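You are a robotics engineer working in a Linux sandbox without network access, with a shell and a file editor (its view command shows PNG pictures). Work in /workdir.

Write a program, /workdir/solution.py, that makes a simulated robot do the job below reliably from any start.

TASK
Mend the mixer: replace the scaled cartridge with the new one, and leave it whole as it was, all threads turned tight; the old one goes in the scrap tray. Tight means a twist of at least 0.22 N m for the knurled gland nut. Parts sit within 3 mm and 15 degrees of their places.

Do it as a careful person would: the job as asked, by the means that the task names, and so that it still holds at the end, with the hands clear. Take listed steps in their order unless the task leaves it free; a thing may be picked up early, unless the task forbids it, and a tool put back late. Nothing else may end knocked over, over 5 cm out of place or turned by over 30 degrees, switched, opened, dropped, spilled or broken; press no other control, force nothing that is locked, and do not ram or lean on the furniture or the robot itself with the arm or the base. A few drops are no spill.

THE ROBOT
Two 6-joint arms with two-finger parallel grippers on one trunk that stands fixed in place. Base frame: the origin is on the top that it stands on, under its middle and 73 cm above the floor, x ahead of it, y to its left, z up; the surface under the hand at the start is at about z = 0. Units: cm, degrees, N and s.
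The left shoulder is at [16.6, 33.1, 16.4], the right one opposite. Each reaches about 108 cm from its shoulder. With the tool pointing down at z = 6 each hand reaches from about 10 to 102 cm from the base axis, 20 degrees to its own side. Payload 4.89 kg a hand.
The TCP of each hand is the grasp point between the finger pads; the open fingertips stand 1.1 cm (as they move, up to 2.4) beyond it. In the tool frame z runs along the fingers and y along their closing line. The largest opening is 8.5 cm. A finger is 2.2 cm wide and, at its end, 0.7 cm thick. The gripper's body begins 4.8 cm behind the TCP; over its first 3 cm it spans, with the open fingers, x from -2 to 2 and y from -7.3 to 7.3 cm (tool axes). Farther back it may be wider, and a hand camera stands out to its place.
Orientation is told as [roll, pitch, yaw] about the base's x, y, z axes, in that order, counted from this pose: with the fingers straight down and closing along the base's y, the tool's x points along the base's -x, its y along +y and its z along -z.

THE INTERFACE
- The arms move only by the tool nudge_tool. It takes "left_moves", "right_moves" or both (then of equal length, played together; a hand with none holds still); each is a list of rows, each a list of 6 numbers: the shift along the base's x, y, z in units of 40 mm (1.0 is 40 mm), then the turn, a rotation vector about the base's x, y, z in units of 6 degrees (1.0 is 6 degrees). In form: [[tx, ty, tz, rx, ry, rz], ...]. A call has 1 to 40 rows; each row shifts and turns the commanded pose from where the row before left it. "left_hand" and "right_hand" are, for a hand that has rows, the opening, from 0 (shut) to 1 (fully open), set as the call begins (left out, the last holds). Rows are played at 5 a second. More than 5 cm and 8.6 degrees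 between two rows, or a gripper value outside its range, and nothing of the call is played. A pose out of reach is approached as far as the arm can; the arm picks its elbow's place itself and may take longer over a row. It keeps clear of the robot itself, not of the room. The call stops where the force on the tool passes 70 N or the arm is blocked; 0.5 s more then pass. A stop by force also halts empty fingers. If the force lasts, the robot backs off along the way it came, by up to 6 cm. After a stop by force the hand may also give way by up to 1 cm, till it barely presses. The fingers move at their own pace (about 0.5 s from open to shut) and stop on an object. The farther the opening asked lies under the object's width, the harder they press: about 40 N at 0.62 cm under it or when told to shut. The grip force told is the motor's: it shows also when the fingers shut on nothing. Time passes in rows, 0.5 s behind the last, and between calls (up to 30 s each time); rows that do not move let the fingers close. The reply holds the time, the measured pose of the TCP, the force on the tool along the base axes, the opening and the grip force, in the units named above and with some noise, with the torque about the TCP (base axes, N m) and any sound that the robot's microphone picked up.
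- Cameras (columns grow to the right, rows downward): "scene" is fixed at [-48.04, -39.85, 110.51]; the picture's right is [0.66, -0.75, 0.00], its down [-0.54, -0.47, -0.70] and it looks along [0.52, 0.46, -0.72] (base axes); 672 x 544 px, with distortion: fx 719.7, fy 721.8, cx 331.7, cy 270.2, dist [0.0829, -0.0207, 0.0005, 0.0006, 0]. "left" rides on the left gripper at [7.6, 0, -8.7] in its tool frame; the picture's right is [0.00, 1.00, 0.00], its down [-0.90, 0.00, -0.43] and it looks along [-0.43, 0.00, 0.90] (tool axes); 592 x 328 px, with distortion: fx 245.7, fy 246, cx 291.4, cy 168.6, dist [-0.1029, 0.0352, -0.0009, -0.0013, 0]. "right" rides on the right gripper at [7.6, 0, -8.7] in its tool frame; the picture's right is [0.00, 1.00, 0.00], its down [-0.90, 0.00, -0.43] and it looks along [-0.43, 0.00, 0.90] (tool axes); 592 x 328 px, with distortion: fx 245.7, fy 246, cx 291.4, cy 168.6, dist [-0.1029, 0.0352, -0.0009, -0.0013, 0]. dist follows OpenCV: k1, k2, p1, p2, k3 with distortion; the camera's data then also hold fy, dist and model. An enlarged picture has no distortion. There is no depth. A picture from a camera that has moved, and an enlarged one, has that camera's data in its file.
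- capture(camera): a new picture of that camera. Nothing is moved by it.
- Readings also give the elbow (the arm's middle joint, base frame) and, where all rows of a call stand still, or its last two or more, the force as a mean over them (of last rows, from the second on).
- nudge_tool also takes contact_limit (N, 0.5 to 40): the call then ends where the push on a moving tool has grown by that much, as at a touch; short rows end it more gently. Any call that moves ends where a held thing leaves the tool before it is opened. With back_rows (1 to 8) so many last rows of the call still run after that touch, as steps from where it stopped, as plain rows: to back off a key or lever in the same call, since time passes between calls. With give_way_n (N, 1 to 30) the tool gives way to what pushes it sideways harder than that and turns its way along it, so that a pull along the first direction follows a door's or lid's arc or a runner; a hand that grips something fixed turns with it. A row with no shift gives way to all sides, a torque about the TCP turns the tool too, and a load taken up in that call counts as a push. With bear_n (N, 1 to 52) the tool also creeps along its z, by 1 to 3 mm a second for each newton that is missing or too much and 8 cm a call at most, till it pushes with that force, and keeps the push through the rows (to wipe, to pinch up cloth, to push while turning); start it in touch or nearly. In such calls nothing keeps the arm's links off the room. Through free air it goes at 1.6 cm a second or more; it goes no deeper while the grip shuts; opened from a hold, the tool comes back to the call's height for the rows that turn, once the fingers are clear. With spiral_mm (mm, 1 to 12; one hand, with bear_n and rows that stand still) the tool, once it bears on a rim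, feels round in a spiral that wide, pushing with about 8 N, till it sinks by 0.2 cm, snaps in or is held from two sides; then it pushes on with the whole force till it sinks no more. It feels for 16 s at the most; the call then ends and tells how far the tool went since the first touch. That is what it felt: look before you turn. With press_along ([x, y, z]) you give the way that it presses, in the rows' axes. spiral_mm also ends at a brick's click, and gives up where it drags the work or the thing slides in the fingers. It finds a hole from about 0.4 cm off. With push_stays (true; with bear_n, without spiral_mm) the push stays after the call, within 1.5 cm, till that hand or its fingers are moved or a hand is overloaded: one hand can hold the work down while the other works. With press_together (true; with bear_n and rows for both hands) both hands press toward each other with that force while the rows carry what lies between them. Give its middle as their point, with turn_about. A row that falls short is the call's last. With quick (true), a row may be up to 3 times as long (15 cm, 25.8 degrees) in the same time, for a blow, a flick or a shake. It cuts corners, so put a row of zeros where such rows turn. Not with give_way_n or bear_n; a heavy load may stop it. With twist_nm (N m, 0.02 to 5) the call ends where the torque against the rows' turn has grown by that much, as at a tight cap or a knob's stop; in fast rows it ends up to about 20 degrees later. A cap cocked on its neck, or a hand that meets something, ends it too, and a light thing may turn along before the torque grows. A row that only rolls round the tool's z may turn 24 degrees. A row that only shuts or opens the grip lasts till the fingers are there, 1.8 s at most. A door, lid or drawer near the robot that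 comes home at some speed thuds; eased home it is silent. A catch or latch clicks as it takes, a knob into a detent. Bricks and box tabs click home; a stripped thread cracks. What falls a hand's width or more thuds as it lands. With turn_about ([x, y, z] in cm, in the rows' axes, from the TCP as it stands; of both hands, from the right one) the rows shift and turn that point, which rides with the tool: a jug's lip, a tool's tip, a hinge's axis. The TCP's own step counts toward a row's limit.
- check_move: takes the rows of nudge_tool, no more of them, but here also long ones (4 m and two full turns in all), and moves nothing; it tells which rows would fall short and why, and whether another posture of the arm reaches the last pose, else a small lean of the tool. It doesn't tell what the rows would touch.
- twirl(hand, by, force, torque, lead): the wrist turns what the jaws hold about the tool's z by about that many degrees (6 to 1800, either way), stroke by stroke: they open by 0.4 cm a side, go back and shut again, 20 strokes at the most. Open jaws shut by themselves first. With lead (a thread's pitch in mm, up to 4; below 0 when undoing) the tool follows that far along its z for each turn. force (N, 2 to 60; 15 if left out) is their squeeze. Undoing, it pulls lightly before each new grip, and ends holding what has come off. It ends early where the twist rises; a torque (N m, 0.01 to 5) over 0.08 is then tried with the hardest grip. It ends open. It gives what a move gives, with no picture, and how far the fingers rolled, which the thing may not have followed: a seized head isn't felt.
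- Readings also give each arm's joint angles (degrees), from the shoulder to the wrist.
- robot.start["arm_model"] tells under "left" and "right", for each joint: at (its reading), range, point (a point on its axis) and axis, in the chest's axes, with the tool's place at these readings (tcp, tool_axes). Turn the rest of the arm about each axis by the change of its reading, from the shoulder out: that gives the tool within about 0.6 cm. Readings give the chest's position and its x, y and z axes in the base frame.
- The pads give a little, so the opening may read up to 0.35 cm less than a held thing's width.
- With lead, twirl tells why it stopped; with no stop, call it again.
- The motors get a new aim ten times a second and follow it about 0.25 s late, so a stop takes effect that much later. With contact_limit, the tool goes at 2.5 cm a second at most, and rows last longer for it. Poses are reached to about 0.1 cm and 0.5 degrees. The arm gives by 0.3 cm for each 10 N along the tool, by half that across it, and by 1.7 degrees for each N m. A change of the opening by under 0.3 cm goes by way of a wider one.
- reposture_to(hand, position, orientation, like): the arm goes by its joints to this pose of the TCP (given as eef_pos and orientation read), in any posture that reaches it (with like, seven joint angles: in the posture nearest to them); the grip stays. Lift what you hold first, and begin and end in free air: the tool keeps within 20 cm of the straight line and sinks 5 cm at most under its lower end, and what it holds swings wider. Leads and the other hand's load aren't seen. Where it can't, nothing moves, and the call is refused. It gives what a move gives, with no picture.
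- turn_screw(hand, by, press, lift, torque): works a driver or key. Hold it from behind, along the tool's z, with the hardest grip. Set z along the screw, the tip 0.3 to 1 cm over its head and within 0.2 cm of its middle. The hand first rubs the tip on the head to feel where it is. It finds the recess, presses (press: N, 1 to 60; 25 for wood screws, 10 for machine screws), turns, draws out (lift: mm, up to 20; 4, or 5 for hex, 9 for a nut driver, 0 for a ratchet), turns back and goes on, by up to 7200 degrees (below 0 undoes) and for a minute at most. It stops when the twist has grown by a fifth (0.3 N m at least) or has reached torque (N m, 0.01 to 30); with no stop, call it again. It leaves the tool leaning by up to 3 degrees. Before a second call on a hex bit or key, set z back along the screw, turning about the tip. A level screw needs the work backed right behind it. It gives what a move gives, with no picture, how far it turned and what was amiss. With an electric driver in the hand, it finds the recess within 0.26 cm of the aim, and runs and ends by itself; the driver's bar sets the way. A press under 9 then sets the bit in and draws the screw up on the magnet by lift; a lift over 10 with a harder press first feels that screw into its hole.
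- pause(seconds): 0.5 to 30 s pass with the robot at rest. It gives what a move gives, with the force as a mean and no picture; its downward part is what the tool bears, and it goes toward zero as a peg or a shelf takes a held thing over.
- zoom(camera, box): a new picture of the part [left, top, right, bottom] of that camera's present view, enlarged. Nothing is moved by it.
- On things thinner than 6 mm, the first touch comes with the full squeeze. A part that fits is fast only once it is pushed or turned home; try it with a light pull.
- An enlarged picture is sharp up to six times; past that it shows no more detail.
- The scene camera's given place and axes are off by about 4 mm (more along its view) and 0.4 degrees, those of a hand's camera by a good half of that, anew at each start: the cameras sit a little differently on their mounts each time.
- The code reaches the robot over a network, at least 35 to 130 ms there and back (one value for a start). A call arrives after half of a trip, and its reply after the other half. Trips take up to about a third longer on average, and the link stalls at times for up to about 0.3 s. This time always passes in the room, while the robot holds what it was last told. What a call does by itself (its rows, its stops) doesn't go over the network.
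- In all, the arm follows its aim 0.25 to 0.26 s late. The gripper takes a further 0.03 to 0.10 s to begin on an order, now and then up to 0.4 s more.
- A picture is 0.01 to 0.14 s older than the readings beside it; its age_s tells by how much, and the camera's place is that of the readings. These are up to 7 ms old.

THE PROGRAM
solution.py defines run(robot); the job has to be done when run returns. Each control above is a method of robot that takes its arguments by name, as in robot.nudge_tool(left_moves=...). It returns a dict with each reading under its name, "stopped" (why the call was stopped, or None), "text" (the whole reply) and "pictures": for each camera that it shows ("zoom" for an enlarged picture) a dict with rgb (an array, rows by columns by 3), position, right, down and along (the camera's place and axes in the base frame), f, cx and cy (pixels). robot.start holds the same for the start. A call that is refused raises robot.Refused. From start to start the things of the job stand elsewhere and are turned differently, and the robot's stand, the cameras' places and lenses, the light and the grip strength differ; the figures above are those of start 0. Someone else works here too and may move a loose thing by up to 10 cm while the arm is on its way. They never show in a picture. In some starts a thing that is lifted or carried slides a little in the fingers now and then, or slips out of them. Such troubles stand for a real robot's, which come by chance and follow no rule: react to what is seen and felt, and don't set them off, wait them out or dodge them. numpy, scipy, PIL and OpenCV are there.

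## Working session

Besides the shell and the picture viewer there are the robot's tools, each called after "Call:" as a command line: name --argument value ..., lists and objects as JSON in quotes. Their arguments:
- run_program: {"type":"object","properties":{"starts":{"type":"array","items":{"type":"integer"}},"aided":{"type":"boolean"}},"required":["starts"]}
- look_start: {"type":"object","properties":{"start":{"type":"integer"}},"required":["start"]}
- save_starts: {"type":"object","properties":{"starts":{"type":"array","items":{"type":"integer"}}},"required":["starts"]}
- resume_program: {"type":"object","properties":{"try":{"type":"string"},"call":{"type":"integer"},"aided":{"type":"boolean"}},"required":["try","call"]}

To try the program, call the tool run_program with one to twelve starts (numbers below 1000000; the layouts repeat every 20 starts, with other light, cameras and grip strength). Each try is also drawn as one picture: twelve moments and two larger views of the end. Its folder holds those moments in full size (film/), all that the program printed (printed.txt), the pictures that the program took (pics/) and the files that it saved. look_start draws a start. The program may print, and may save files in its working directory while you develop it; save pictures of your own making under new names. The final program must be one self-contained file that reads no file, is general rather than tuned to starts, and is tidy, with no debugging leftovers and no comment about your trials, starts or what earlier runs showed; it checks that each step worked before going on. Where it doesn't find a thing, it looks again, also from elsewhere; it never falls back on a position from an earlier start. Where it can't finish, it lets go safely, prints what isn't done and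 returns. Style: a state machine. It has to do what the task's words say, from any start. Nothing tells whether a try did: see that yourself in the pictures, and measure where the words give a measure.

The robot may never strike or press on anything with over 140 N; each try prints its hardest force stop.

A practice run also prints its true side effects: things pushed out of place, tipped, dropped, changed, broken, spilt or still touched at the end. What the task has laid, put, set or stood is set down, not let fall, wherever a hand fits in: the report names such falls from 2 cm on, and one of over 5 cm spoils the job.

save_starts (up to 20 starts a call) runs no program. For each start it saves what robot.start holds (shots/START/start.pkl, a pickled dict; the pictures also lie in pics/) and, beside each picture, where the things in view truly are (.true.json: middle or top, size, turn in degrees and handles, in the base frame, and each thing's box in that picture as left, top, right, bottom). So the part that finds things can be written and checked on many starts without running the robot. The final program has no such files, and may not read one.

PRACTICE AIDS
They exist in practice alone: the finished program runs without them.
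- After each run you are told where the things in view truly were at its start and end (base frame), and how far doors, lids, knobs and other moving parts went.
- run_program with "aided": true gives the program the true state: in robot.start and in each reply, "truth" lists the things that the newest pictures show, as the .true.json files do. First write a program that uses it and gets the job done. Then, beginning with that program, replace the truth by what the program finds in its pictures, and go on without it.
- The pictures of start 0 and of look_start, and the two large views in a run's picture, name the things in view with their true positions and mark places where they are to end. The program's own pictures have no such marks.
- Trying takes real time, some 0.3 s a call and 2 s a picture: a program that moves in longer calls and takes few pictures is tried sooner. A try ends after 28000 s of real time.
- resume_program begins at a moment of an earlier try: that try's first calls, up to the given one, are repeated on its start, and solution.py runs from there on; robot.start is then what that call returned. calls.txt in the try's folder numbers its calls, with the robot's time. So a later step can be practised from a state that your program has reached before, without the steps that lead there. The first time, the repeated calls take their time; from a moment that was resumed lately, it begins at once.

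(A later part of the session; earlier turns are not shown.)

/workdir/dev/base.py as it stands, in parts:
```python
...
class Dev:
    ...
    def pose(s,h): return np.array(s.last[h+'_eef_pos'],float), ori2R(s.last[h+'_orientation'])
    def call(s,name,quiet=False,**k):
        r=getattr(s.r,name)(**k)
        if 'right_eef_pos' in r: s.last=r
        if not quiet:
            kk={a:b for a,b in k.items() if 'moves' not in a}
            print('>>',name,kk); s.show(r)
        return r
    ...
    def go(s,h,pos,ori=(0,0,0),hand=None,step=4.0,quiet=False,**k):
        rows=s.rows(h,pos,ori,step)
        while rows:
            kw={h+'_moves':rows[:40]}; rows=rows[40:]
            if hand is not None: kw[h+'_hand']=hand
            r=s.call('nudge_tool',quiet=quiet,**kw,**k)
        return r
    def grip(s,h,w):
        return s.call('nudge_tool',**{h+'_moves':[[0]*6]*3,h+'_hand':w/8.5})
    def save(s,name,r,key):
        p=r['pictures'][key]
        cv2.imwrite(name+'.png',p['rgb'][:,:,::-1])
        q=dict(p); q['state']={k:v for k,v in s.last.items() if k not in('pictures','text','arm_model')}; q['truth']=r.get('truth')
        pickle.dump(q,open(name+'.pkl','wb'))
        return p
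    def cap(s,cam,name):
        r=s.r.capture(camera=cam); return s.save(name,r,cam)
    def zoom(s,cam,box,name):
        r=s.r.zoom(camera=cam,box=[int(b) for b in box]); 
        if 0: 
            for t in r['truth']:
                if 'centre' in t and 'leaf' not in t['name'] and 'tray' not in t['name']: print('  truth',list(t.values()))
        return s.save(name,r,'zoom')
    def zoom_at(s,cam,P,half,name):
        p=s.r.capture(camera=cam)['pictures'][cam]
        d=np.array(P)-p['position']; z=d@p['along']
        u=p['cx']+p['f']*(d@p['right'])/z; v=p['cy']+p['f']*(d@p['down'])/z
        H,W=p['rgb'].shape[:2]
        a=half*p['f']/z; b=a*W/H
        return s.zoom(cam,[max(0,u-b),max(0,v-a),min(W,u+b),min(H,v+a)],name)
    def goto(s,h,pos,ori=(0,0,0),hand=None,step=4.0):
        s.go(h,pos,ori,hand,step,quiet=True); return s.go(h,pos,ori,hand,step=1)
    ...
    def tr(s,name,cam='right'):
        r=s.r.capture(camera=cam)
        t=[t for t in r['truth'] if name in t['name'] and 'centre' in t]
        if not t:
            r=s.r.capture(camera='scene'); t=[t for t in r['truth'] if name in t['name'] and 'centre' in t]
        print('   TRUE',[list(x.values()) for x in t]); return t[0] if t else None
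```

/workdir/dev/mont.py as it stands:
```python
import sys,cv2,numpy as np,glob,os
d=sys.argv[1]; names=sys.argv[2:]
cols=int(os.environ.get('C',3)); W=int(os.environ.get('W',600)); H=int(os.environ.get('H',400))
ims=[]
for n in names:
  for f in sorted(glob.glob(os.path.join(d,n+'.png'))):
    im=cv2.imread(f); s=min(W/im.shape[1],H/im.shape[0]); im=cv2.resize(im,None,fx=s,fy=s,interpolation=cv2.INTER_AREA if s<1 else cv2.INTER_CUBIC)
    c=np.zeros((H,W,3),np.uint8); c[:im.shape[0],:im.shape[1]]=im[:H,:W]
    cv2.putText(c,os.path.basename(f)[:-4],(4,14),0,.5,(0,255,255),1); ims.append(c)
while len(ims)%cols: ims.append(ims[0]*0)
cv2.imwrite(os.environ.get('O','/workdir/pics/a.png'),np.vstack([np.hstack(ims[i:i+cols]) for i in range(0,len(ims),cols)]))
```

```bash
cd /workdir; grep -vE '>> nudge_tool ..$|twist_nm' runs/012_start1/printed.txt; tail -2 runs/012_start1/calls.txt
```

```text
>> pause {'seconds': 0.5}
    t: 458.9 | p: [23.99, 10.0, 9.09] | o: [-0.2, 0.1, 59.7] | F: [2.0, 0.1, 5.1] | mean force: [1.75, 0.63, 4.7] | T: [-0.07, 0.06, 0.05] | width: 3.99 | gf: 33.6
   TRUE [['knurled gland nut', [24.0, 10.0, 7.3], [4.0, 4.0, 3.0], 150.0, 0, [5.8, 8.8]]]
>> twirl {'hand': 'right', 'by': 720, 'force': 20, 'lead': 1.5, 'torque': 0.3}
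    t: 509.0 | p: [23.99, 9.99, 8.86] | o: [-0.3, 0.4, 59.3] | F: [-0.9, 0.2, 0.0] | mean force: [-0.22, -0.06, 0.03] | T: [0.0, 0.01, -0.02] | width: 6.1 | gf: 0.0 | fingers rolled: 720.0 | strokes: 6
   TRUE [['knurled gland nut', [24.0, 10.0, 7.0], [4.0, 4.0, 3.0], 149.0, 0, [5.5, 8.5]]]
>> nudge_tool {'right_hand': 0.6470588235294118}
    t: 510.5 | p: [23.99, 9.99, 8.86] | o: [-0.3, 0.4, 59.3] | F: [-0.7, -0.8, -0.5] | mean force: [-0.15, -0.06, -0.2] | T: [0.03, -0.03, 0.0] | width: 5.47 | gf: 0.0
    t: 513.9 | p: [23.99, 10.01, 8.85] | o: [0.1, -0.3, 170.1] | F: [0.9, 0.0, 1.0] | T: [0.01, -0.03, 0.04] | width: 5.47 | gf: 0.1
>> nudge_tool {'right_hand': 0.0}
    t: 515.3 | p: [23.99, 10.01, 8.87] | o: [0.1, -0.2, 170.1] | F: [0.1, 1.1, 0.6] | mean force: [-0.38, -0.1, 0.66] | T: [-0.32, 0.19, 0.02] | width: 4.04 | gf: 34.1
    t: 517.5 | p: [24.0, 10.02, 8.86] | o: [0.0, -0.2, 140.2] | F: [0.4, -0.2, 1.6] | mean force: [-0.19, 0.11, 1.17] | T: [-0.39, 0.31, 0.02] | width: 4.04 | gf: 33.5
    t: 519.7 | p: [24.0, 10.02, 8.84] | o: [0.0, -0.3, 110.0] | F: [1.4, 1.0, 0.7] | mean force: [-0.02, 0.23, 1.06] | T: [0.19, -0.15, -0.05] | width: 4.04 | gf: 33.5
    t: 521.9 | p: [24.01, 10.02, 8.83] | o: [-0.1, -0.3, 80.2] | F: [0.6, -0.2, -0.3] | mean force: [-0.31, -0.02, 0.32] | T: [-0.23, -0.15, -0.04] | width: 4.04 | gf: 33.3
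    t: 524.1 | p: [24.01, 10.02, 8.81] | o: [-0.2, -0.3, 49.9] | F: [2.0, -2.6, 0.2] | mean force: [2.41, -3.77, 0.75] | T: [-0.41, -0.21, -0.01] | width: 4.04 | gf: 33.8
    t: 526.3 | p: [24.01, 10.0, 8.78] | o: [-0.1, -0.4, 20.2] | F: [-1.0, -1.4, 0.1] | mean force: [0.67, 0.05, 0.18] | T: [0.27, -0.03, 0.03] | width: 4.04 | gf: 33.4
    t: 528.5 | p: [24.0, 9.99, 8.77] | o: [-0.1, -0.5, -9.9] | F: [2.4, -0.7, 0.9] | mean force: [1.76, -2.82, 0.03] | T: [-0.39, 0.22, 0.03] | width: 4.04 | gf: 33.0
    t: 530.7 | p: [24.0, 9.99, 8.76] | o: [-0.1, -0.5, -39.8] | F: [3.9, -1.9, 0.0] | mean force: [1.67, -3.24, 0.04] | T: [0.25, -0.17, 0.0] | width: 4.04 | gf: 33.3
    t: 533.3 | p: [24.0, 9.98, 8.75] | o: [0.0, -0.4, -70.1] | F: [1.6, 0.9, 0.2] | mean force: [3.65, 2.61, -0.2] | T: [-0.01, -0.01, 0.09] | width: 4.04 | gf: 33.6
   TRUE [['knurled gland nut', [24.0, 10.0, 6.9], [4.0, 4.0, 3.0], -92.0, 0, [5.4, 8.4]]]
>> nudge_tool {'right_hand': 0.6470588235294118}
    t: 535.7 | p: [24.0, 9.98, 8.75] | o: [0.0, -0.4, -70.1] | F: [0.1, 0.2, 0.3] | mean force: [0.05, 0.03, -0.16] | T: [-0.01, -0.01, -0.01] | width: 5.47 | gf: 0.0
    t: 540.6 | p: [24.09, 9.94, 8.75] | o: [-0.1, -0.2, 170.1] | F: [-0.6, -0.7, -0.4] | T: [0.03, 0.0, 0.01] | width: 5.47 | gf: 0.1
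>> nudge_tool {'right_hand': 0.0}
    t: 542.0 | p: [24.03, 9.99, 8.8] | o: [0.1, -0.1, 170.1] | F: [0.3, -1.6, 2.3] | mean force: [0.01, -0.04, 0.7] | T: [-0.33, 0.15, -0.01] | width: 4.1 | gf: 34.0
    t: 543.0 | p: [24.03, 9.98, 8.79] | o: [0.1, -0.1, 167.8] | F: [-1.3, -2.5, 1.4] | T: [0.15, 0.0, -0.14] | width: 4.1 | gf: 33.7 | stopped in row 2 (right hand): the torque grew by the amount asked; the commanded pose is now the measured one
   TRUE [['knurled gland nut', [24.0, 10.0, 6.9], [4.0, 4.0, 3.0], -94.0, 0, [5.4, 8.4]]]
    t: 544.3 | p: [24.03, 9.98, 8.79] | o: [0.0, -0.1, 166.5] | F: [0.5, 1.9, 0.0] | mean force: [0.44, -0.14, 0.6] | T: [-0.34, 0.08, 0.19] | width: 4.1 | gf: 33.7
   TRUE [['knurled gland nut', [24.0, 10.0, 6.9], [4.0, 4.0, 3.0], -95.0, 0, [5.4, 8.4]]]
    t: 545.6 | p: [24.03, 9.98, 8.79] | o: [0.0, -0.1, 164.4] | F: [1.0, 1.5, 0.1] | mean force: [0.31, -0.01, 0.62] | T: [0.27, -0.16, 0.25] | width: 4.1 | gf: 33.4
   TRUE [['knurled gland nut', [24.0, 10.0, 6.9], [4.0, 4.0, 3.0], -97.0, 0, [5.4, 8.4]]]
    t: 546.9 | p: [24.03, 9.98, 8.79] | o: [0.0, -0.1, 162.5] | F: [0.1, -0.8, -0.9] | mean force: [0.24, 0.28, 0.39] | T: [0.25, -0.14, 0.25] | width: 4.1 | gf: 33.7
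   TRUE [['knurled gland nut', [24.0, 10.0, 6.9], [4.0, 4.0, 3.0], -99.0, 0, [5.4, 8.4]]]
    t: 548.2 | p: [24.02, 9.98, 8.79] | o: [0.0, -0.1, 160.7] | F: [-0.2, 0.7, 0.5] | mean force: [0.29, -0.37, 0.58] | T: [-0.3, 0.16, 0.28] | width: 4.1 | gf: 34.1
   TRUE [['knurled gland nut', [24.0, 10.0, 6.9], [4.0, 4.0, 3.0], -101.0, 0, [5.4, 8.4]]]
    t: 549.5 | p: [24.02, 9.98, 8.78] | o: [0.0, -0.1, 158.6] | F: [-0.6, -2.2, 2.5] | mean force: [-0.21, -0.14, 0.24] | T: [0.13, -0.06, 0.37] | width: 4.1 | gf: 34.1
   TRUE [['knurled gland nut', [24.0, 10.0, 6.9], [4.0, 4.0, 3.0], -102.0, 0, [5.4, 8.4]]]
    t: 550.8 | p: [24.02, 9.98, 8.78] | o: [0.1, -0.2, 156.6] | F: [-3.4, -3.7, 1.4] | mean force: [-1.64, -1.95, 0.71] | T: [0.08, -0.05, 0.32] | width: 4.1 | gf: 34.4
   TRUE [['knurled gland nut', [24.0, 10.0, 6.9], [4.0, 4.0, 3.0], -102.0, 0, [5.4, 8.4]]]
    t: 552.1 | p: [24.04, 9.97, 8.77] | o: [0.1, -0.3, 154.5] | F: [-3.1, -3.4, -0.1] | mean force: [-1.68, -2.89, 0.59] | T: [0.22, -0.15, 0.24] | width: 4.1 | gf: 34.1
   TRUE [['knurled gland nut', [24.0, 10.0, 6.9], [4.0, 4.0, 3.0], -102.0, 0, [5.4, 8.4]]]
    t: 553.4 | p: [24.04, 9.96, 8.77] | o: [0.1, -0.3, 152.7] | F: [-0.5, 0.1, -0.3] | mean force: [0.1, -0.57, 0.03] | T: [0.25, -0.15, 0.24] | width: 4.1 | gf: 33.2
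   TRUE [['knurled gland nut', [24.0, 10.0, 6.9], [4.0, 4.0, 3.0], -102.0, 0, [5.4, 8.4]]]
>> nudge_tool {'right_hand': 0.7058823529411765}
    t: 554.9 | p: [24.04, 9.96, 8.76] | o: [0.1, -0.3, 152.1] | F: [-0.2, -0.4, -0.2] | mean force: [0.14, -0.02, -0.26] | T: [-0.01, 0.0, 0.02] | width: 6.01 | gf: 0.1
   TRUE [['knurled gland nut', [24.0, 10.0, 6.9], [4.0, 4.0, 3.0], -102.0, 0, [5.4, 8.4]]]
320 554.9 s nudge_tool
321 555.0 s capture
```

```bash
cd /workdir; sed -n 278,284p runs/012_start1/calls.txt; cat > dev/e11.py <<'E'
def run(robot):
    D=Dev(robot)
    D.call('pause',seconds=.5)
    h='right'
    D.tr('nut')
    r=D.call('twirl',hand=h,by=720,force=20,lead=1.5,torque=.3)
    D.tr('nut')
    r=D.call('twirl',hand=h,by=60,force=60,lead=1.5,torque=.4)
    D.tr('nut')
    r=D.call('twirl',hand=h,by=60,force=60,lead=1.5,torque=.7)
    D.tr('nut')
    p,R=D.pose(h)
    D.go(h,[24,10,16],R,quiet=True)
    D.go(h,[34,-16,16],hand=.8,quiet=True)
    c=D.tr('dome')['centre']
    D.goto(h,[c[0],c[1],3.8],step=2)
    D.grip(h,0)
    D.go(h,[c[0],c[1],16],quiet=True)
    D.goto(h,[24,10,15],step=2)
    D.tr('dome')
    D.go(h,[24,10,8.3],step=.15,contact_limit=4)
    D.tr('dome')
    for i in range(8):
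        r=D.call('nudge_tool',right_moves=[[0,0,-.1/4,0,0,0]]+[[0]*6]*2)
        if r['right_contact_force'][2]>25: break
    D.tr('dome')
    D.grip(h,6.5)
    D.go(h,[24,10,16],quiet=True)
    D.tr('dome')
    D.go(h,[34,-24,16],hand=.5,quiet=True)
    c=D.tr('lever')['centre']
    D.goto(h,[c[0]+2,c[1],2.6],step=2)
    D.grip(h,0)
    D.go(h,[c[0]+2,c[1],16],quiet=True)
    D.goto(h,[24,10,14],step=2)
    D.tr('lever')
    D.go(h,[24,10,11.2],step=.1,contact_limit=4)
    D.tr('lever')
    D.call('nudge_tool',right_moves=[[0]*6]*3,bear_n=10,spiral_mm=3)
    D.tr('lever')
    D.grip(h,4.5)
    D.go(h,[24,10,16],quiet=True)
    D.tr('lever')
    D.zoom('scene',[290,300,370,380],'a8')
E
cat dev/base.py dev/e11.py > solution.py
```

```text
278 457.8 s capture
279 458.9 s pause
280 459.0 s capture
281 509.0 s twirl
282 509.1 s capture
283 510.5 s nudge_tool
284 512.3 s nudge_tool
```

Call:
resume_program --try "012_start1" --call 282 --aided true

```text
start 1: the program ran to its end; ended at 618 s after 50 calls; force stops 0; side effects: none; picture: runs/013_start1/film.png
truly, at the start (base frame, cm): new cartridge middle [30.3, 0.4, 3.2], turned -23.0 degrees; mixer lever middle [22.0, 10.0, 10.0], turned -90.0 degrees; chrome dome middle [24.0, 10.0, 6.9], turned -90.0 degrees; scrap tray top [20.3, -5.6, 0.4], turned -105.0 degrees; mixer leaflet middle [49.1, 6.5, 13.3], turned -100.0 degrees
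truly, at the end (base frame, cm): mixer lever middle [22.0, 9.9, 10.0], turned -89.0 degrees; chrome dome middle [24.0, 10.0, 7.1], turned -89.0 degrees; scaled cartridge middle [20.2, -5.6, 3.6], turned -90.0 degrees; scrap tray top [20.3, -5.6, 0.4], turned -105.0 degrees; scrap tray middle [20.3, -5.6, 1.3], turned -105.0 degrees; mixer leaflet middle [49.1, 6.5, 13.3], turned -100.0 degrees
9 | p: [24.01, 10.05, 11.49] | o: [0.0, 0.1, 0.1] | F: [-2.9, -1.3, 1.4] | mean force: [-2.34, -1.85, 1.01] | T: [-0.09, 0.11, -0.02] | width: 4.71 | gf: 33.9
>> nudge_tool {}
    t: 593.1 | p: [24.02, 10.06, 11.4] | o: [0.0, 0.1, 0.1] | F: [-2.4, -1.5, 1.1] | mean force: [-2.31, -1.58, 0.81] | T: [-0.06, 0.11, -0.02] | width: 4.71 | gf: 34.1
   TRUE [['chrome dome', [24.0, 10.1, 9.5], [4.7, 4.7, 3.9], -90.0, 0, [7.5, 11.4]]]
>> nudge_tool {'right_hand': 0.7647058823529411}
    t: 594.6 | p: [24.08, 10.16, 11.38] | o: [0.1, 0.0, 0.1] | F: [0.0, 0.4, -0.1] | mean force: [-0.35, -0.05, 0.01] | T: [0.0, 0.01, 0.02] | width: 6.52 | gf: 0.1
   TRUE [['chrome dome', [24.0, 10.0, 7.1], [4.7, 4.7, 3.9], -89.0, 0, [5.1, 9.0]]]
   TRUE [['mixer lever', [31.9, -23.9, 1.1], [2.6, 6.5, 2.1], -90.0, 0, [0.0, 2.1]]]
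>> nudge_tool {}
    t: 601.0 | p: [33.97, -23.83, 2.56] | o: [-0.1, 0.1, -0.3] | F: [0.0, -0.1, -0.4] | T: [-0.02, 0.0, -0.01] | width: 4.26 | gf: 0.1
>> nudge_tool {'right_hand': 0.0}
    t: 602.4 | p: [33.97, -23.83, 2.57] | o: [-0.1, 0.1, -0.2] | F: [-0.9, 0.5, 0.3] | mean force: [-0.07, 0.24, 0.33] | T: [-0.05, -0.01, -0.01] | width: 2.59 | gf: 34.0
>> nudge_tool {}
    t: 608.8 | p: [23.99, 10.05, 13.95] | o: [0.2, -0.1, 0.2] | F: [-0.3, 0.0, -0.4] | T: [-0.01, -0.02, 0.02] | width: 2.59 | gf: 34.0
   TRUE [['mixer lever', [21.9, 10.0, 12.4], [2.6, 6.5, 2.1], -89.0, 0, [11.3, 13.5]]]
>> nudge_tool {'contact_limit': 4}
    t: 612.4 | p: [24.01, 9.98, 12.83] | o: [-0.2, -0.5, -0.3] | F: [1.3, 0.5, 0.5] | T: [0.0, -0.05, 0.04] | width: 2.59 | gf: 34.8 | stopped in row 14 (right hand): CONTACT
   TRUE [['mixer lever', [21.9, 9.9, 11.3], [2.6, 6.5, 2.1], -89.0, 1, [10.2, 12.4]]]
>> nudge_tool {'bear_n': 10, 'spiral_mm': 3}
    t: 615.3 | p: [24.1, 9.95, 11.55] | o: [-0.1, -0.2, -0.3] | F: [-0.1, 1.2, 0.9] | mean force: [1.23, -0.37, 4.36] | T: [0.0, 0.02, -0.01] | width: 2.59 | gf: 34.1 | the right tool went since the first touch: [0.02, -0.01, -1.19] | stopped in row 3 (right hand): it sank and bears again, or is held from two sides; the commanded pose is now the measured one
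   TRUE [['mixer lever', [22.0, 9.9, 10.0], [2.6, 6.5, 2.1], -89.0, 0, [9.0, 11.1]]]
>> nudge_tool {'right_hand': 0.5294117647058824}
    t: 616.8 | p: [24.1, 9.95, 11.55] | o: [-0.1, -0.2, -0.3] | F: [0.2, -0.7, -0.2] | mean force: [0.01, -0.06, -0.07] | T: [-0.02, 0.0, -0.02] | width: 4.57 | gf: 0.2
   TRUE [['mixer lever', [22.0, 9.9, 10.0], [2.6, 6.5, 2.1], -89.0, 0, [9.0, 11.1]]]
```

```bash
cd /workdir; grep -vE '>> nudge_tool ..$|twist_nm' runs/013_start1/printed.txt; tail -2 runs/013_start1/calls.txt
```

```text
>> pause {'seconds': 0.5}
    t: 510.1 | p: [23.97, 9.97, 8.84] | o: [-0.3, 0.4, 59.3] | F: [0.2, -0.5, 0.3] | mean force: [-0.14, -0.05, 0.06] | T: [-0.01, 0.0, 0.02] | width: 6.07 | gf: 0.0
   TRUE [['knurled gland nut', [24.0, 10.0, 7.0], [4.0, 4.0, 3.0], 149.0, 0, [5.5, 8.5]]]
>> twirl {'hand': 'right', 'by': 720, 'force': 20, 'lead': 1.5, 'torque': 0.3}
    t: 537.4 | p: [24.01, 10.01, 8.68] | o: [-0.2, 0.0, 24.6] | F: [-0.9, 0.2, 0.0] | mean force: [-0.15, -0.06, 0.05] | T: [0.0, 0.01, -0.02] | width: 6.02 | gf: 0.0 | fingers rolled: 269.0 | strokes: 4 | stopped: the twist at the wrist rose to the torque asked for
   TRUE [['knurled gland nut', [24.0, 10.0, 6.9], [4.0, 4.0, 3.0], -107.0, 0, [5.4, 8.4]]]
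>> twirl {'hand': 'right', 'by': 60, 'force': 60, 'lead': 1.5, 'torque': 0.4}
    t: 549.9 | p: [24.01, 10.01, 8.71] | o: [0.0, 0.0, 24.3] | F: [-0.5, -0.2, -0.7] | mean force: [0.18, -0.18, 0.05] | T: [-0.02, 0.01, -0.03] | width: 6.13 | gf: 0.0 | fingers rolled: 1.0 | strokes: 2 | stopped: the twist at the wrist rose to the torque asked for
   TRUE [['knurled gland nut', [24.0, 10.0, 6.9], [4.0, 4.0, 3.0], -107.0, 0, [5.4, 8.4]]]
>> twirl {'hand': 'right', 'by': 60, 'force': 60, 'lead': 1.5, 'torque': 0.7}
    t: 564.0 | p: [24.01, 10.01, 8.73] | o: [0.0, -0.1, 3.3] | F: [-1.2, -0.6, 0.1] | mean force: [0.11, 0.23, 0.09] | T: [0.0, 0.03, 0.02] | width: 6.09 | gf: 0.0 | fingers rolled: 20.0 | strokes: 2 | stopped: the twist at the wrist rose to the torque asked for
   TRUE [['knurled gland nut', [24.0, 10.0, 6.9], [4.0, 4.0, 3.0], -108.0, 0, [5.4, 8.4]]]
   TRUE [['chrome dome', [34.0, -16.0, 1.9], [4.7, 4.7, 3.9], -90.0, 0, [0.0, 3.9]]]
    t: 570.0 | p: [33.98, -15.93, 3.84] | o: [0.1, -0.1, -0.1] | F: [-0.2, 0.6, 0.3] | T: [-0.03, 0.02, 0.02] | width: 6.81 | gf: 0.1
>> nudge_tool {'right_hand': 0.0}
    t: 571.6 | p: [33.98, -15.94, 3.85] | o: [0.1, -0.1, -0.1] | F: [0.3, 0.6, 0.4] | mean force: [-0.18, 0.08, 0.23] | T: [-0.03, 0.01, 0.0] | width: 4.71 | gf: 33.5
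    t: 577.4 | p: [24.0, 10.09, 15.02] | o: [0.0, 0.1, 0.4] | F: [0.6, 0.1, -0.6] | T: [-0.02, 0.02, 0.02] | width: 4.71 | gf: 33.2
   TRUE [['chrome dome', [24.1, 10.1, 13.1], [4.7, 4.7, 3.9], -90.0, 0, [11.1, 15.0]]]
>> nudge_tool {'contact_limit': 4}
    t: 582.3 | p: [24.04, 10.05, 12.19] | o: [0.1, 0.0, 0.1] | F: [-0.4, -0.8, 0.2] | T: [-0.02, 0.04, -0.01] | width: 4.71 | gf: 33.5 | stopped in row 21 (right hand): CONTACT
>> nudge_tool {'contact_limit': 4}
    t: 583.4 | p: [24.04, 10.06, 12.19] | o: [0.1, 0.0, 0.1] | F: [-0.2, 0.4, 0.5] | T: [-0.05, 0.02, 0.01] | width: 4.71 | gf: 33.8 | stopped in row 2 (right hand): CONTACT
   TRUE [['chrome dome', [24.1, 10.1, 10.3], [4.7, 4.7, 3.9], -90.0, 0, [8.3, 12.2]]]
    t: 584.7 | p: [24.05, 10.07, 12.17] | o: [-0.1, 0.2, 0.1] | F: [-2.8, -0.9, 3.7] | mean force: [-2.22, -1.65, 3.04] | T: [-0.1, 0.14, -0.02] | width: 4.71 | gf: 33.5
    t: 585.9 | p: [24.03, 10.06, 12.16] | o: [-0.1, 0.1, 0.1] | F: [-0.9, -1.3, 5.4] | mean force: [-1.31, -1.04, 4.94] | T: [-0.13, 0.09, 0.02] | width: 4.71 | gf: 33.9
    t: 587.1 | p: [24.0, 10.04, 11.84] | o: [-0.1, 0.2, 0.1] | F: [-3.5, -2.6, 0.9] | mean force: [-2.81, -1.72, 1.41] | T: [-0.1, 0.14, -0.04] | width: 4.71 | gf: 33.2
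    t: 588.3 | p: [24.0, 10.04, 11.83] | o: [-0.1, 0.2, 0.1] | F: [-2.8, -1.7, -0.1] | mean force: [-2.47, -2.36, 0.71] | T: [-0.11, 0.12, -0.01] | width: 4.71 | gf: 33.8
    t: 589.5 | p: [24.0, 10.07, 11.76] | o: [-0.1, 0.2, 0.1] | F: [-2.9, -2.6, 0.7] | mean force: [-2.48, -2.12, 1.11] | T: [-0.09, 0.13, -0.05] | width: 4.71 | gf: 34.1
    t: 590.7 | p: [24.01, 10.05, 11.63] | o: [-0.1, 0.2, 0.1] | F: [-2.5, -0.9, 1.0] | mean force: [-2.48, -1.79, 1.18] | T: [-0.13, 0.11, -0.03] | width: 4.71 | gf: 33.9
    t: 591.9 | p: [24.01, 10.05, 11.49] | o: [0.0, 0.1, 0.1] | F: [-2.9, -1.3, 1.4] | mean force: [-2.34, -1.85, 1.01] | T: [-0.09, 0.11, -0.02] | width: 4.71 | gf: 33.9
    t: 593.1 | p: [24.02, 10.06, 11.4] | o: [0.0, 0.1, 0.1] | F: [-2.4, -1.5, 1.1] | mean force: [-2.31, -1.58, 0.81] | T: [-0.06, 0.11, -0.02] | width: 4.71 | gf: 34.1
   TRUE [['chrome dome', [24.0, 10.1, 9.5], [4.7, 4.7, 3.9], -90.0, 0, [7.5, 11.4]]]
>> nudge_tool {'right_hand': 0.7647058823529411}
    t: 594.6 | p: [24.08, 10.16, 11.38] | o: [0.1, 0.0, 0.1] | F: [0.0, 0.4, -0.1] | mean force: [-0.35, -0.05, 0.01] | T: [0.0, 0.01, 0.02] | width: 6.52 | gf: 0.1
   TRUE [['chrome dome', [24.0, 10.0, 7.1], [4.7, 4.7, 3.9], -89.0, 0, [5.1, 9.0]]]
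   TRUE [['mixer lever', [31.9, -23.9, 1.1], [2.6, 6.5, 2.1], -90.0, 0, [0.0, 2.1]]]
    t: 601.0 | p: [33.97, -23.83, 2.56] | o: [-0.1, 0.1, -0.3] | F: [0.0, -0.1, -0.4] | T: [-0.02, 0.0, -0.01] | width: 4.26 | gf: 0.1
>> nudge_tool {'right_hand': 0.0}
    t: 602.4 | p: [33.97, -23.83, 2.57] | o: [-0.1, 0.1, -0.2] | F: [-0.9, 0.5, 0.3] | mean force: [-0.07, 0.24, 0.33] | T: [-0.05, -0.01, -0.01] | width: 2.59 | gf: 34.0
    t: 608.8 | p: [23.99, 10.05, 13.95] | o: [0.2, -0.1, 0.2] | F: [-0.3, 0.0, -0.4] | T: [-0.01, -0.02, 0.02] | width: 2.59 | gf: 34.0
   TRUE [['mixer lever', [21.9, 10.0, 12.4], [2.6, 6.5, 2.1], -89.0, 0, [11.3, 13.5]]]
>> nudge_tool {'contact_limit': 4}
    t: 612.4 | p: [24.01, 9.98, 12.83] | o: [-0.2, -0.5, -0.3] | F: [1.3, 0.5, 0.5] | T: [0.0, -0.05, 0.04] | width: 2.59 | gf: 34.8 | stopped in row 14 (right hand): CONTACT
   TRUE [['mixer lever', [21.9, 9.9, 11.3], [2.6, 6.5, 2.1], -89.0, 1, [10.2, 12.4]]]
>> nudge_tool {'bear_n': 10, 'spiral_mm': 3}
    t: 615.3 | p: [24.1, 9.95, 11.55] | o: [-0.1, -0.2, -0.3] | F: [-0.1, 1.2, 0.9] | mean force: [1.23, -0.37, 4.36] | T: [0.0, 0.02, -0.01] | width: 2.59 | gf: 34.1 | the right tool went since the first touch: [0.02, -0.01, -1.19] | stopped in row 3 (right hand): it sank and bears again, or is held from two sides; the commanded pose is now the measured one
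   TRUE [['mixer lever', [22.0, 9.9, 10.0], [2.6, 6.5, 2.1], -89.0, 0, [9.0, 11.1]]]
>> nudge_tool {'right_hand': 0.5294117647058824}
    t: 616.8 | p: [24.1, 9.95, 11.55] | o: [-0.1, -0.2, -0.3] | F: [0.2, -0.7, -0.2] | mean force: [0.01, -0.06, -0.07] | T: [-0.02, 0.0, -0.02] | width: 4.57 | gf: 0.2
   TRUE [['mixer lever', [22.0, 9.9, 10.0], [2.6, 6.5, 2.1], -89.0, 0, [9.0, 11.1]]]
331 618.0 s capture
332 618.1 s zoom
```

```bash
cd /workdir; ls runs/003_start1/pics | head -30; grep dict_keys runs/003_start1/printed.txt; cat > dev/cam.py <<'E'
import numpy as np, cv2, pickle
def axes(p): return np.array([p['right'],p['down'],p['along']],float)
def proj(p,P):
    d=(np.asarray(P,float)-p['position'])@axes(p).T
    x,y=d[...,0]/d[...,2],d[...,1]/d[...,2]
    if 'dist' in p:
        k1,k2,p1,p2,k3=p['dist']; r=x*x+y*y; g=1+k1*r+k2*r*r
        x,y=x*g+2*p1*x*y+p2*(r+2*x*x), y*g+p1*(r+2*y*y)+2*p2*x*y
    return np.stack([p['cx']+p['f']*x,p['cy']+p.get('fy',p['f'])*y],-1)
def ray(p,uv):
    uv=np.asarray(uv,float).reshape(-1,2)
    K=np.array([[p['f'],0,p['cx']],[0,p.get('fy',p['f']),p['cy']],[0,0,1]])
    n=cv2.undistortPoints(uv[:,None],K,np.array(p.get('dist',[0,0,0,0,0]),float))[:,0]
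    return np.c_[n,np.ones(len(n))]@axes(p)
def onz(p,uv,z):
    r=ray(p,uv); return p['position']+r*((z-p['position'][2])/r[:,2])[:,None]
def ortho(p,x0,x1,y0,y1,z,s):
    X,Y=np.meshgrid(np.arange(x1,x0,-1/s),np.arange(y1,y0,-1/s),indexing='ij')
    P=np.stack([X,Y,X*0+z],-1); uv=proj(p,P).astype(np.float32)
    d=(P-p['position'])@axes(p).T; bad=(d[...,2]<1)|(np.hypot(d[...,0],d[...,1])>1.7*d[...,2]); uv[bad]=-10
    return cv2.remap(p['rgb'],uv[...,0],uv[...,1],cv2.INTER_LINEAR)
E
python3 - <<'E'
import sys; sys.path.insert(0,'dev')
from cam import *
import json
ims=[]
for s in range(20):
    d=pickle.load(open(f'shots/{s}/start.pkl','rb'))
    o=ortho(d['pictures']['scene'],-30,90,-90,110,0,2)
    for c in ['left','right']:
        q=ortho(d['pictures'][c],-30,90,-90,110,0,2); m=(o.sum(2)==0)|((q[...,1].astype(int)-q[...,0]>12)); o[m]=q[m]
    o=o.copy()
    for y in range(-80,110,20): cv2.line(o,((110-y)*2,0),((110-y)*2,6 if y else 240),(255,255,0),1)
    for x in range(-20,90,20): cv2.line(o,(0,(90-x)*2),(6 if x else 400,(90-x)*2),(255,255,0),1)
    cv2.putText(o,str(s),(360,230),0,.6,(255,0,255),2)
    ims.append(o)
cv2.imwrite('pics/a.png',np.vstack([np.hstack(ims[i:i+4]) for i in range(0,20,4)])[:,:,::-1])
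E
```

```text
000_left.json
000_left.png
000_right.json
000_right.png
000_scene.json
000_scene.png
003_right.json
003_right.png
005_right.json
005_right.png
006_right.json
006_right.png
007_zoom.json
007_zoom.png
010_right.json
010_right.png
011_right.json
011_right.png
012_zoom.json
012_zoom.png
dict_keys(['stopped', 'text', 't', 'left_eef_pos', 'left_orientation', 'left_contact_force', 'left_ft_torque', 'left_width', 'left_gripper_force', 'left_joint angles', 'left_elbow', 'right_eef_pos', 'right_orientation', 'right_contact_force', 'right_ft_torque', 'right_width', 'right_gripper_force', 'right_joint angles', 'right_elbow', "right joints allow a turn about the tool's z of", 'chest position', 'chest axes', 'truth', 'pictures']) dict_keys([])
```

View /workdir/pics/a.png

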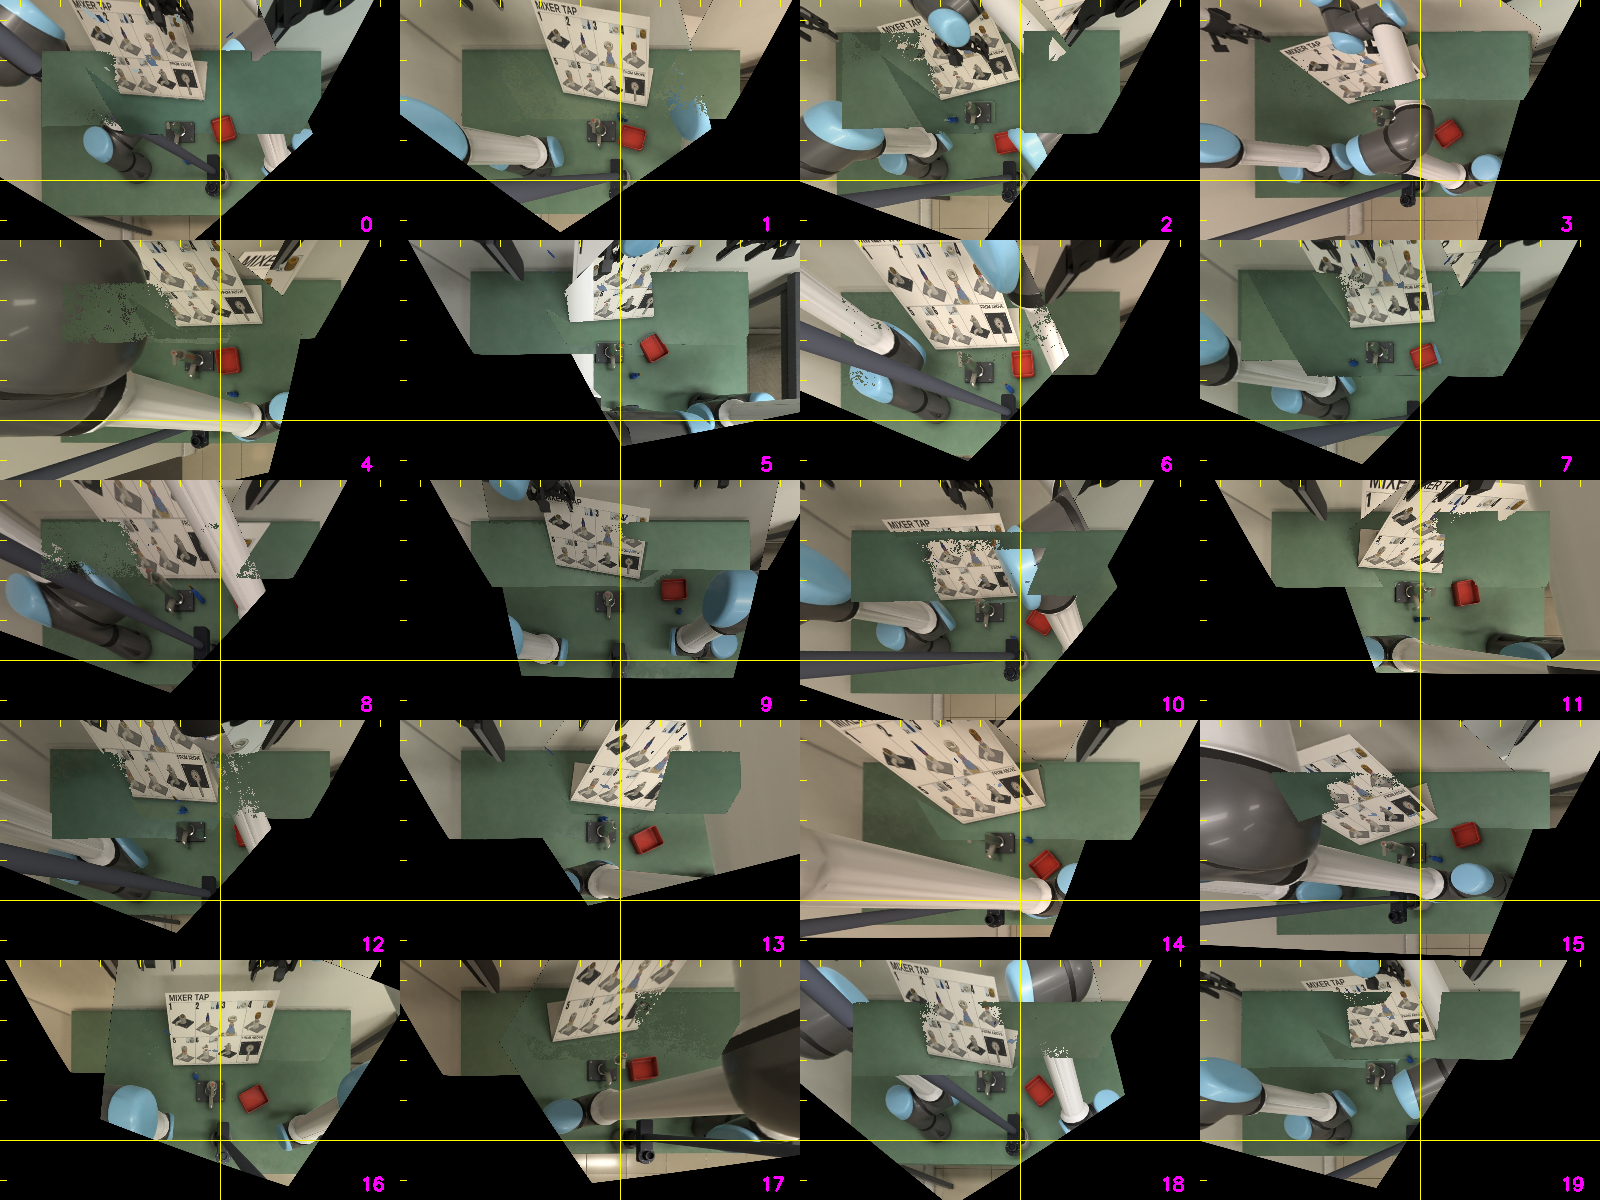

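```bash
cd /workdir; cat > dev/e12.py <<'E'
def run(robot):
    D=Dev(robot); h='right'
    cmd=[D.pose(h)[0],0.]
    def mv(p,yaw=None,step=4.,tail=0,**k):
        yaw=cmd[1] if yaw is None else yaw
        d=np.array(p)-cmd[0]; n=int(max(1,np.ceil(np.linalg.norm(d)/step),np.ceil(abs(yaw-cmd[1])/8)))
        r=D.call('nudge_tool',quiet=True,right_moves=[list(d/n/4)+[0,0,(yaw-cmd[1])/n/6]]*n+[[0]*6]*tail,**k)
        cmd[0]=np.array(p,float);cmd[1]=yaw
        print(p,yaw,step,tail,'err',np.round(D.pose(h)[0]-p,2),r['right_orientation'],r['stopped'])
    mv([30,-4,38]); mv([30,-4,38]); mv([24,10,30]); mv([24,10,30],tail=3)
    for i,y in enumerate([-80,0,80,160,220]):
        mv([24,10,17],y); D.cap(h,f'c{i}'); D.zoom_at(h,[24,10,7],7,f'cz{i}'); D.zoom_at(h,[24,10,11.1],1.5,f'cd{i}')
    mv([24,10,17],0)
    rng=np.random.default_rng(0)
    for k in range(4):
        mv([24+rng.normal()*6,-10,20]); mv([24,10,20]); mv([24,10,18],step=1); mv([24,10,17],step=.2); mv([24,10,16],step=.2); mv([24,10,15.9]); mv([24,10,14],step=.2,contact_limit=5);mv([24,10,14]);mv([24,10,20])
    mv([24,-18,20]);mv([24,-18,4])
    for w in [8.5,6.5,4.7,2.6,1.0,0]:
        D.go(h,[24,-18,3.2],hand=w/8.5,quiet=True);D.go(h,[24,-18,.5],step=.1,contact_limit=3); D.cap(h,f'w{w}')
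        D.go(h,[24,-18,3.5],quiet=True)
E
cat dev/base.py dev/e12.py > solution.py
```

```text
(no output)
```

Call:
run_program --starts '[1]' --aided true

```text
start 1: the program ran to its end; ended at 110 s after 97 calls; force stops 0; side effects: none; picture: runs/014_start1/film.png
truly, at the start (base frame, cm): new cartridge middle [30.3, 0.4, 3.2], turned -23.0 degrees; mixer lever middle [22.0, 10.0, 10.0], turned -90.0 degrees; chrome dome middle [24.0, 10.0, 6.9], turned -90.0 degrees; scrap tray top [20.3, -5.6, 0.4], turned -105.0 degrees; mixer leaflet middle [49.1, 6.5, 13.3], turned -100.0 degrees
truly, at the end (base frame, cm): new cartridge middle [30.3, 0.4, 3.2], turned -23.0 degrees; mixer lever middle [22.0, 10.0, 10.0], turned -90.0 degrees; chrome dome middle [24.0, 10.0, 6.9], turned -90.0 degrees; scrap tray top [20.3, -5.6, 0.4], turned -105.0 degrees; scrap tray middle [20.3, -5.6, 1.3], turned -105.0 degrees; mixer leaflet middle [49.1, 6.5, 13.3], turned -100.0 degrees
 err [-0.08  0.02 -0.21] [-0.2, 0.1, 0.1] None
[24, 10, 18] 0 1 0 err [-0.12 -0.02  0.  ] [0.0, 0.1, 0.1] None
[24, 10, 17] 0 0.2 0 err [-0.05  0.05  0.  ] [0.0, 0.1, 0.1] None
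[24, 10, 16] 0 0.2 0 err [ 0.   -0.09 -0.04] [0.0, 0.1, 0.1] None
[24, 10, 15.9] 0 4.0 0 err [-0.05  0.   -0.03] [0.0, 0.1, 0.1] None
[24, 10, 14] 0 0.2 0 err [ 0.02  0.03 -0.05] [0.0, 0.1, 0.1] None
[24, 10, 14] 0 4.0 0 err [ 0.02  0.03 -0.04] [0.0, 0.1, 0.1] None
[24, 10, 20] 0 4.0 0 err [ 0.03 -0.13 -0.04] [0.1, 0.1, 0.1] None
[24.62940070291824, -10, 20] 0 4.0 0 err [ 0.08 -0.09 -0.07] [0.4, 0.1, 0.1] None
[24, 10, 20] 0 4.0 0 err [-0.12 -0.18 -0.2 ] [-0.2, 0.1, 0.1] None
[24, 10, 18] 0 1 0 err [ 0.02 -0.06 -0.01] [0.0, 0.1, 0.1] None
[24, 10, 17] 0 0.2 0 err [0.03 0.03 0.01] [0.0, 0.1, 0.1] None
[24, 10, 16] 0 0.2 0 err [ 0.02  0.   -0.02] [0.0, 0.1, 0.1] None
[24, 10, 15.9] 0 4.0 0 err [ 0.04 -0.01 -0.02] [0.0, 0.1, 0.1] None
[24, 10, 14] 0 0.2 0 err [ 0.02 -0.05  0.  ] [0.0, 0.1, 0.1] None
[24, 10, 14] 0 4.0 0 err [ 0.03 -0.04  0.01] [0.0, 0.1, 0.1] None
[24, 10, 20] 0 4.0 0 err [ 0.18  0.   -0.03] [0.1, 0.1, 0.1] None
[24, -18, 20] 0 4.0 0 err [0.11 0.14 0.05] [0.5, 0.1, 0.1] None
[24, -18, 4] 0 4.0 0 err [-0.06  0.11 -0.01] [-0.1, 0.3, 0.1] None
>> nudge_tool {'contact_limit': 3}
    t: 85.2 | p: [24.05, -18.13, 2.95] | o: [0.4, -0.3, -0.4] | F: [-0.2, -0.6, 0.3] | T: [0.04, -0.03, 0.01] | width: 8.53 | gf: 0.3 | stopped in row 5 (right hand): CONTACT
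>> nudge_tool {'contact_limit': 3}
    t: 90.8 | p: [24.01, -17.97, 1.77] | o: [0.1, 0.1, 0.1] | F: [-0.5, 0.9, 0.1] | T: [-0.03, -0.02, 0.0] | width: 6.52 | gf: 0.0 | stopped in row 16 (right hand): CONTACT
>> nudge_tool {'contact_limit': 3}
    t: 95.5 | p: [23.99, -17.97, 2.16] | o: [-0.3, 0.1, 0.1] | F: [-0.1, 0.7, 1.6] | T: [-0.02, 0.02, -0.01] | width: 4.71 | gf: 0.1 | stopped in row 12 (right hand): CONTACT
>> nudge_tool {'contact_limit': 3}
    t: 100.0 | p: [24.11, -18.06, 2.39] | o: [-0.3, 0.1, 0.1] | F: [-0.3, 0.3, 0.3] | T: [0.03, 0.0, 0.02] | width: 2.61 | gf: 0.0 | stopped in row 11 (right hand): CONTACT
>> nudge_tool {'contact_limit': 3}
    t: 104.1 | p: [24.05, -18.0, 2.43] | o: [0.1, 0.4, 0.1] | F: [0.3, 0.5, 0.8] | T: [-0.03, -0.02, -0.03] | width: 0.98 | gf: 0.1 | stopped in row 9 (right hand): CONTACT
>> nudge_tool {'contact_limit': 3}
    t: 109.0 | p: [24.08, -17.97, 2.4] | o: [-0.1, 0.2, 0.0] | F: [-0.8, 0.3, 0.3] | T: [-0.01, 0.02, 0.0] | width: 0.0 | gf: 25.5 | stopped in row 11 (right hand): CONTACT
```

```bash
cd /workdir; grep -vE '>> nudge_tool' runs/014_start1/printed.txt | cut -c1-150; H=340 python3 dev/mont.py runs/014_start1 'c?' 'cz?' 'cd0' 'cd1'
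```

```text
[30, -4, 38] 0.0 4.0 0 err [ 0.08 -0.23  0.1 ] [0.0, -0.1, 0.0] None
[30, -4, 38] 0.0 4.0 0 err [ 0.12 -0.2   0.09] [0.0, 0.0, 0.0] None
[24, 10, 30] 0.0 4.0 0 err [0.15 0.14 0.  ] [-0.2, -0.1, 0.0] None
[24, 10, 30] 0.0 4.0 3 err [ 0.16  0.1  -0.01] [0.0, 0.0, 0.0] None
[24, 10, 17] -80 4.0 0 err [ 0.09 -0.06  0.15] [0.2, 0.1, -80.0] None
[24, 10, 17] 0 4.0 0 err [ 0.01 -0.03  0.  ] [0.0, -0.3, 0.2] None
[24, 10, 17] 80 4.0 0 err [ 0.02 -0.06 -0.06] [-0.1, -0.1, 80.1] None
[24, 10, 17] 160 4.0 0 err [-0.05 -0.07  0.04] [0.1, -0.1, 160.1] None
[24, 10, 17] 220 4.0 0 err [ 0.03 -0.03 -0.03] [0.1, -0.2, -139.8] None
[24, 10, 17] 0 4.0 0 err [ 0.04  0.08 -0.04] [0.0, 0.1, -0.1] None
[24.75438132656036, -10, 20] 0 4.0 0 err [0.11 0.   0.09] [0.4, 0.1, 0.1] None
[24, 10, 20] 0 4.0 0 err [-0.27  0.04 -0.21] [-0.2, 0.1, 0.1] None
[24, 10, 18] 0 1 0 err [-0.11  0.   -0.08] [0.0, 0.1, 0.1] None
[24, 10, 17] 0 0.2 0 err [-0.03 -0.07  0.03] [0.1, 0.1, 0.1] None
[24, 10, 16] 0 0.2 0 err [-0.04 -0.07  0.  ] [0.0, 0.1, 0.1] None
[24, 10, 15.9] 0 4.0 0 err [ 0.05 -0.01  0.03] [0.0, 0.1, 0.1] None
[24, 10, 14] 0 0.2 0 err [ 0.02 -0.03  0.07] [0.0, 0.1, 0.1] None
[24, 10, 14] 0 4.0 0 err [ 0.03 -0.02  0.08] [0.0, 0.1, 0.1] None
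[24, 10, 20] 0 4.0 0 err [ 0.07  0.01 -0.07] [0.1, 0.1, 0.1] None
[23.207370820252187, -10, 20] 0 4.0 0 err [-0.06 -0.01  0.03] [0.4, 0.1, 0.1] None
[24, 10, 20] 0 4.0 0 err [-0.06  0.1  -0.15] [-0.2, 0.1, 0.1] None
[24, 10, 18] 0 1 0 err [ 0.03  0.03 -0.11] [0.0, 0.1, 0.1] None
[24, 10, 17] 0 0.2 0 err [-0.03 -0.02 -0.04] [0.0, 0.1, 0.1] None
[24, 10, 16] 0 0.2 0 err [-0.03 -0.04 -0.03] [0.0, 0.1, 0.1] None
[24, 10, 15.9] 0 4.0 0 err [ 0.04  0.02 -0.05] [0.0, 0.1, 0.1] None
[24, 10, 14] 0 0.2 0 err [-0.01  0.1   0.  ] [0.0, 0.1, 0.1] None
[24, 10, 14] 0 4.0 0 err [-0.01  0.1   0.02] [0.0, 0.1, 0.1] None
[24, 10, 20] 0 4.0 0 err [ 0.13  0.07 -0.09] [0.1, 0.1, 0.1] None
[27.84253590265969, -10, 20] 0 4.0 0 err [-0.03 -0.05 -0.25] [0.4, 0.1, 0.1] None
[24, 10, 20] 0 4.0 0 err [-0.08  0.02 -0.21] [-0.2, 0.1, 0.1] None
[24, 10, 18] 0 1 0 err [-0.12 -0.02  0.  ] [0.0, 0.1, 0.1] None
[24, 10, 17] 0 0.2 0 err [-0.05  0.05  0.  ] [0.0, 0.1, 0.1] None
[24, 10, 16] 0 0.2 0 err [ 0.   -0.09 -0.04] [0.0, 0.1, 0.1] None
[24, 10, 15.9] 0 4.0 0 err [-0.05  0.   -0.03] [0.0, 0.1, 0.1] None
[24, 10, 14] 0 0.2 0 err [ 0.02  0.03 -0.05] [0.0, 0.1, 0.1] None
[24, 10, 14] 0 4.0 0 err [ 0.02  0.03 -0.04] [0.0, 0.1, 0.1] None
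[24, 10, 20] 0 4.0 0 err [ 0.03 -0.13 -0.04] [0.1, 0.1, 0.1] None
[24.62940070291824, -10, 20] 0 4.0 0 err [ 0.08 -0.09 -0.07] [0.4, 0.1, 0.1] None
[24, 10, 20] 0 4.0 0 err [-0.12 -0.18 -0.2 ] [-0.2, 0.1, 0.1] None
[24, 10, 18] 0 1 0 err [ 0.02 -0.06 -0.01] [0.0, 0.1, 0.1] None
[24, 10, 17] 0 0.2 0 err [0.03 0.03 0.01] [0.0, 0.1, 0.1] None
[24, 10, 16] 0 0.2 0 err [ 0.02  0.   -0.02] [0.0, 0.1, 0.1] None
[24, 10, 15.9] 0 4.0 0 err [ 0.04 -0.01 -0.02] [0.0, 0.1, 0.1] None
[24, 10, 14] 0 0.2 0 err [ 0.02 -0.05  0.  ] [0.0, 0.1, 0.1] None
[24, 10, 14] 0 4.0 0 err [ 0.03 -0.04  0.01] [0.0, 0.1, 0.1] None
[24, 10, 20] 0 4.0 0 err [ 0.18  0.   -0.03] [0.1, 0.1, 0.1] None
[24, -18, 20] 0 4.0 0 err [0.11 0.14 0.05] [0.5, 0.1, 0.1] None
[24, -18, 4] 0 4.0 0 err [-0.06  0.11 -0.01] [-0.1, 0.3, 0.1] None
    t: 85.2 | p: [24.05, -18.13, 2.95] | o: [0.4, -0.3, -0.4] | F: [-0.2, -0.6, 0.3] | T: [0.04, -0.03, 0.01] | width: 8.53 | gf: 0.3 | stopped in row
    t: 90.8 | p: [24.01, -17.97, 1.77] | o: [0.1, 0.1, 0.1] | F: [-0.5, 0.9, 0.1] | T: [-0.03, -0.02, 0.0] | width: 6.52 | gf: 0.0 | stopped in row 16
    t: 95.5 | p: [23.99, -17.97, 2.16] | o: [-0.3, 0.1, 0.1] | F: [-0.1, 0.7, 1.6] | T: [-0.02, 0.02, -0.01] | width: 4.71 | gf: 0.1 | stopped in row 
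    t: 100.0 | p: [24.11, -18.06, 2.39] | o: [-0.3, 0.1, 0.1] | F: [-0.3, 0.3, 0.3] | T: [0.03, 0.0, 0.02] | width: 2.61 | gf: 0.0 | stopped in row 11
    t: 104.1 | p: [24.05, -18.0, 2.43] | o: [0.1, 0.4, 0.1] | F: [0.3, 0.5, 0.8] | T: [-0.03, -0.02, -0.03] | width: 0.98 | gf: 0.1 | stopped in row 9
    t: 109.0 | p: [24.08, -17.97, 2.4] | o: [-0.1, 0.2, 0.0] | F: [-0.8, 0.3, 0.3] | T: [-0.01, 0.02, 0.0] | width: 0.0 | gf: 25.5 | stopped in row 11
```

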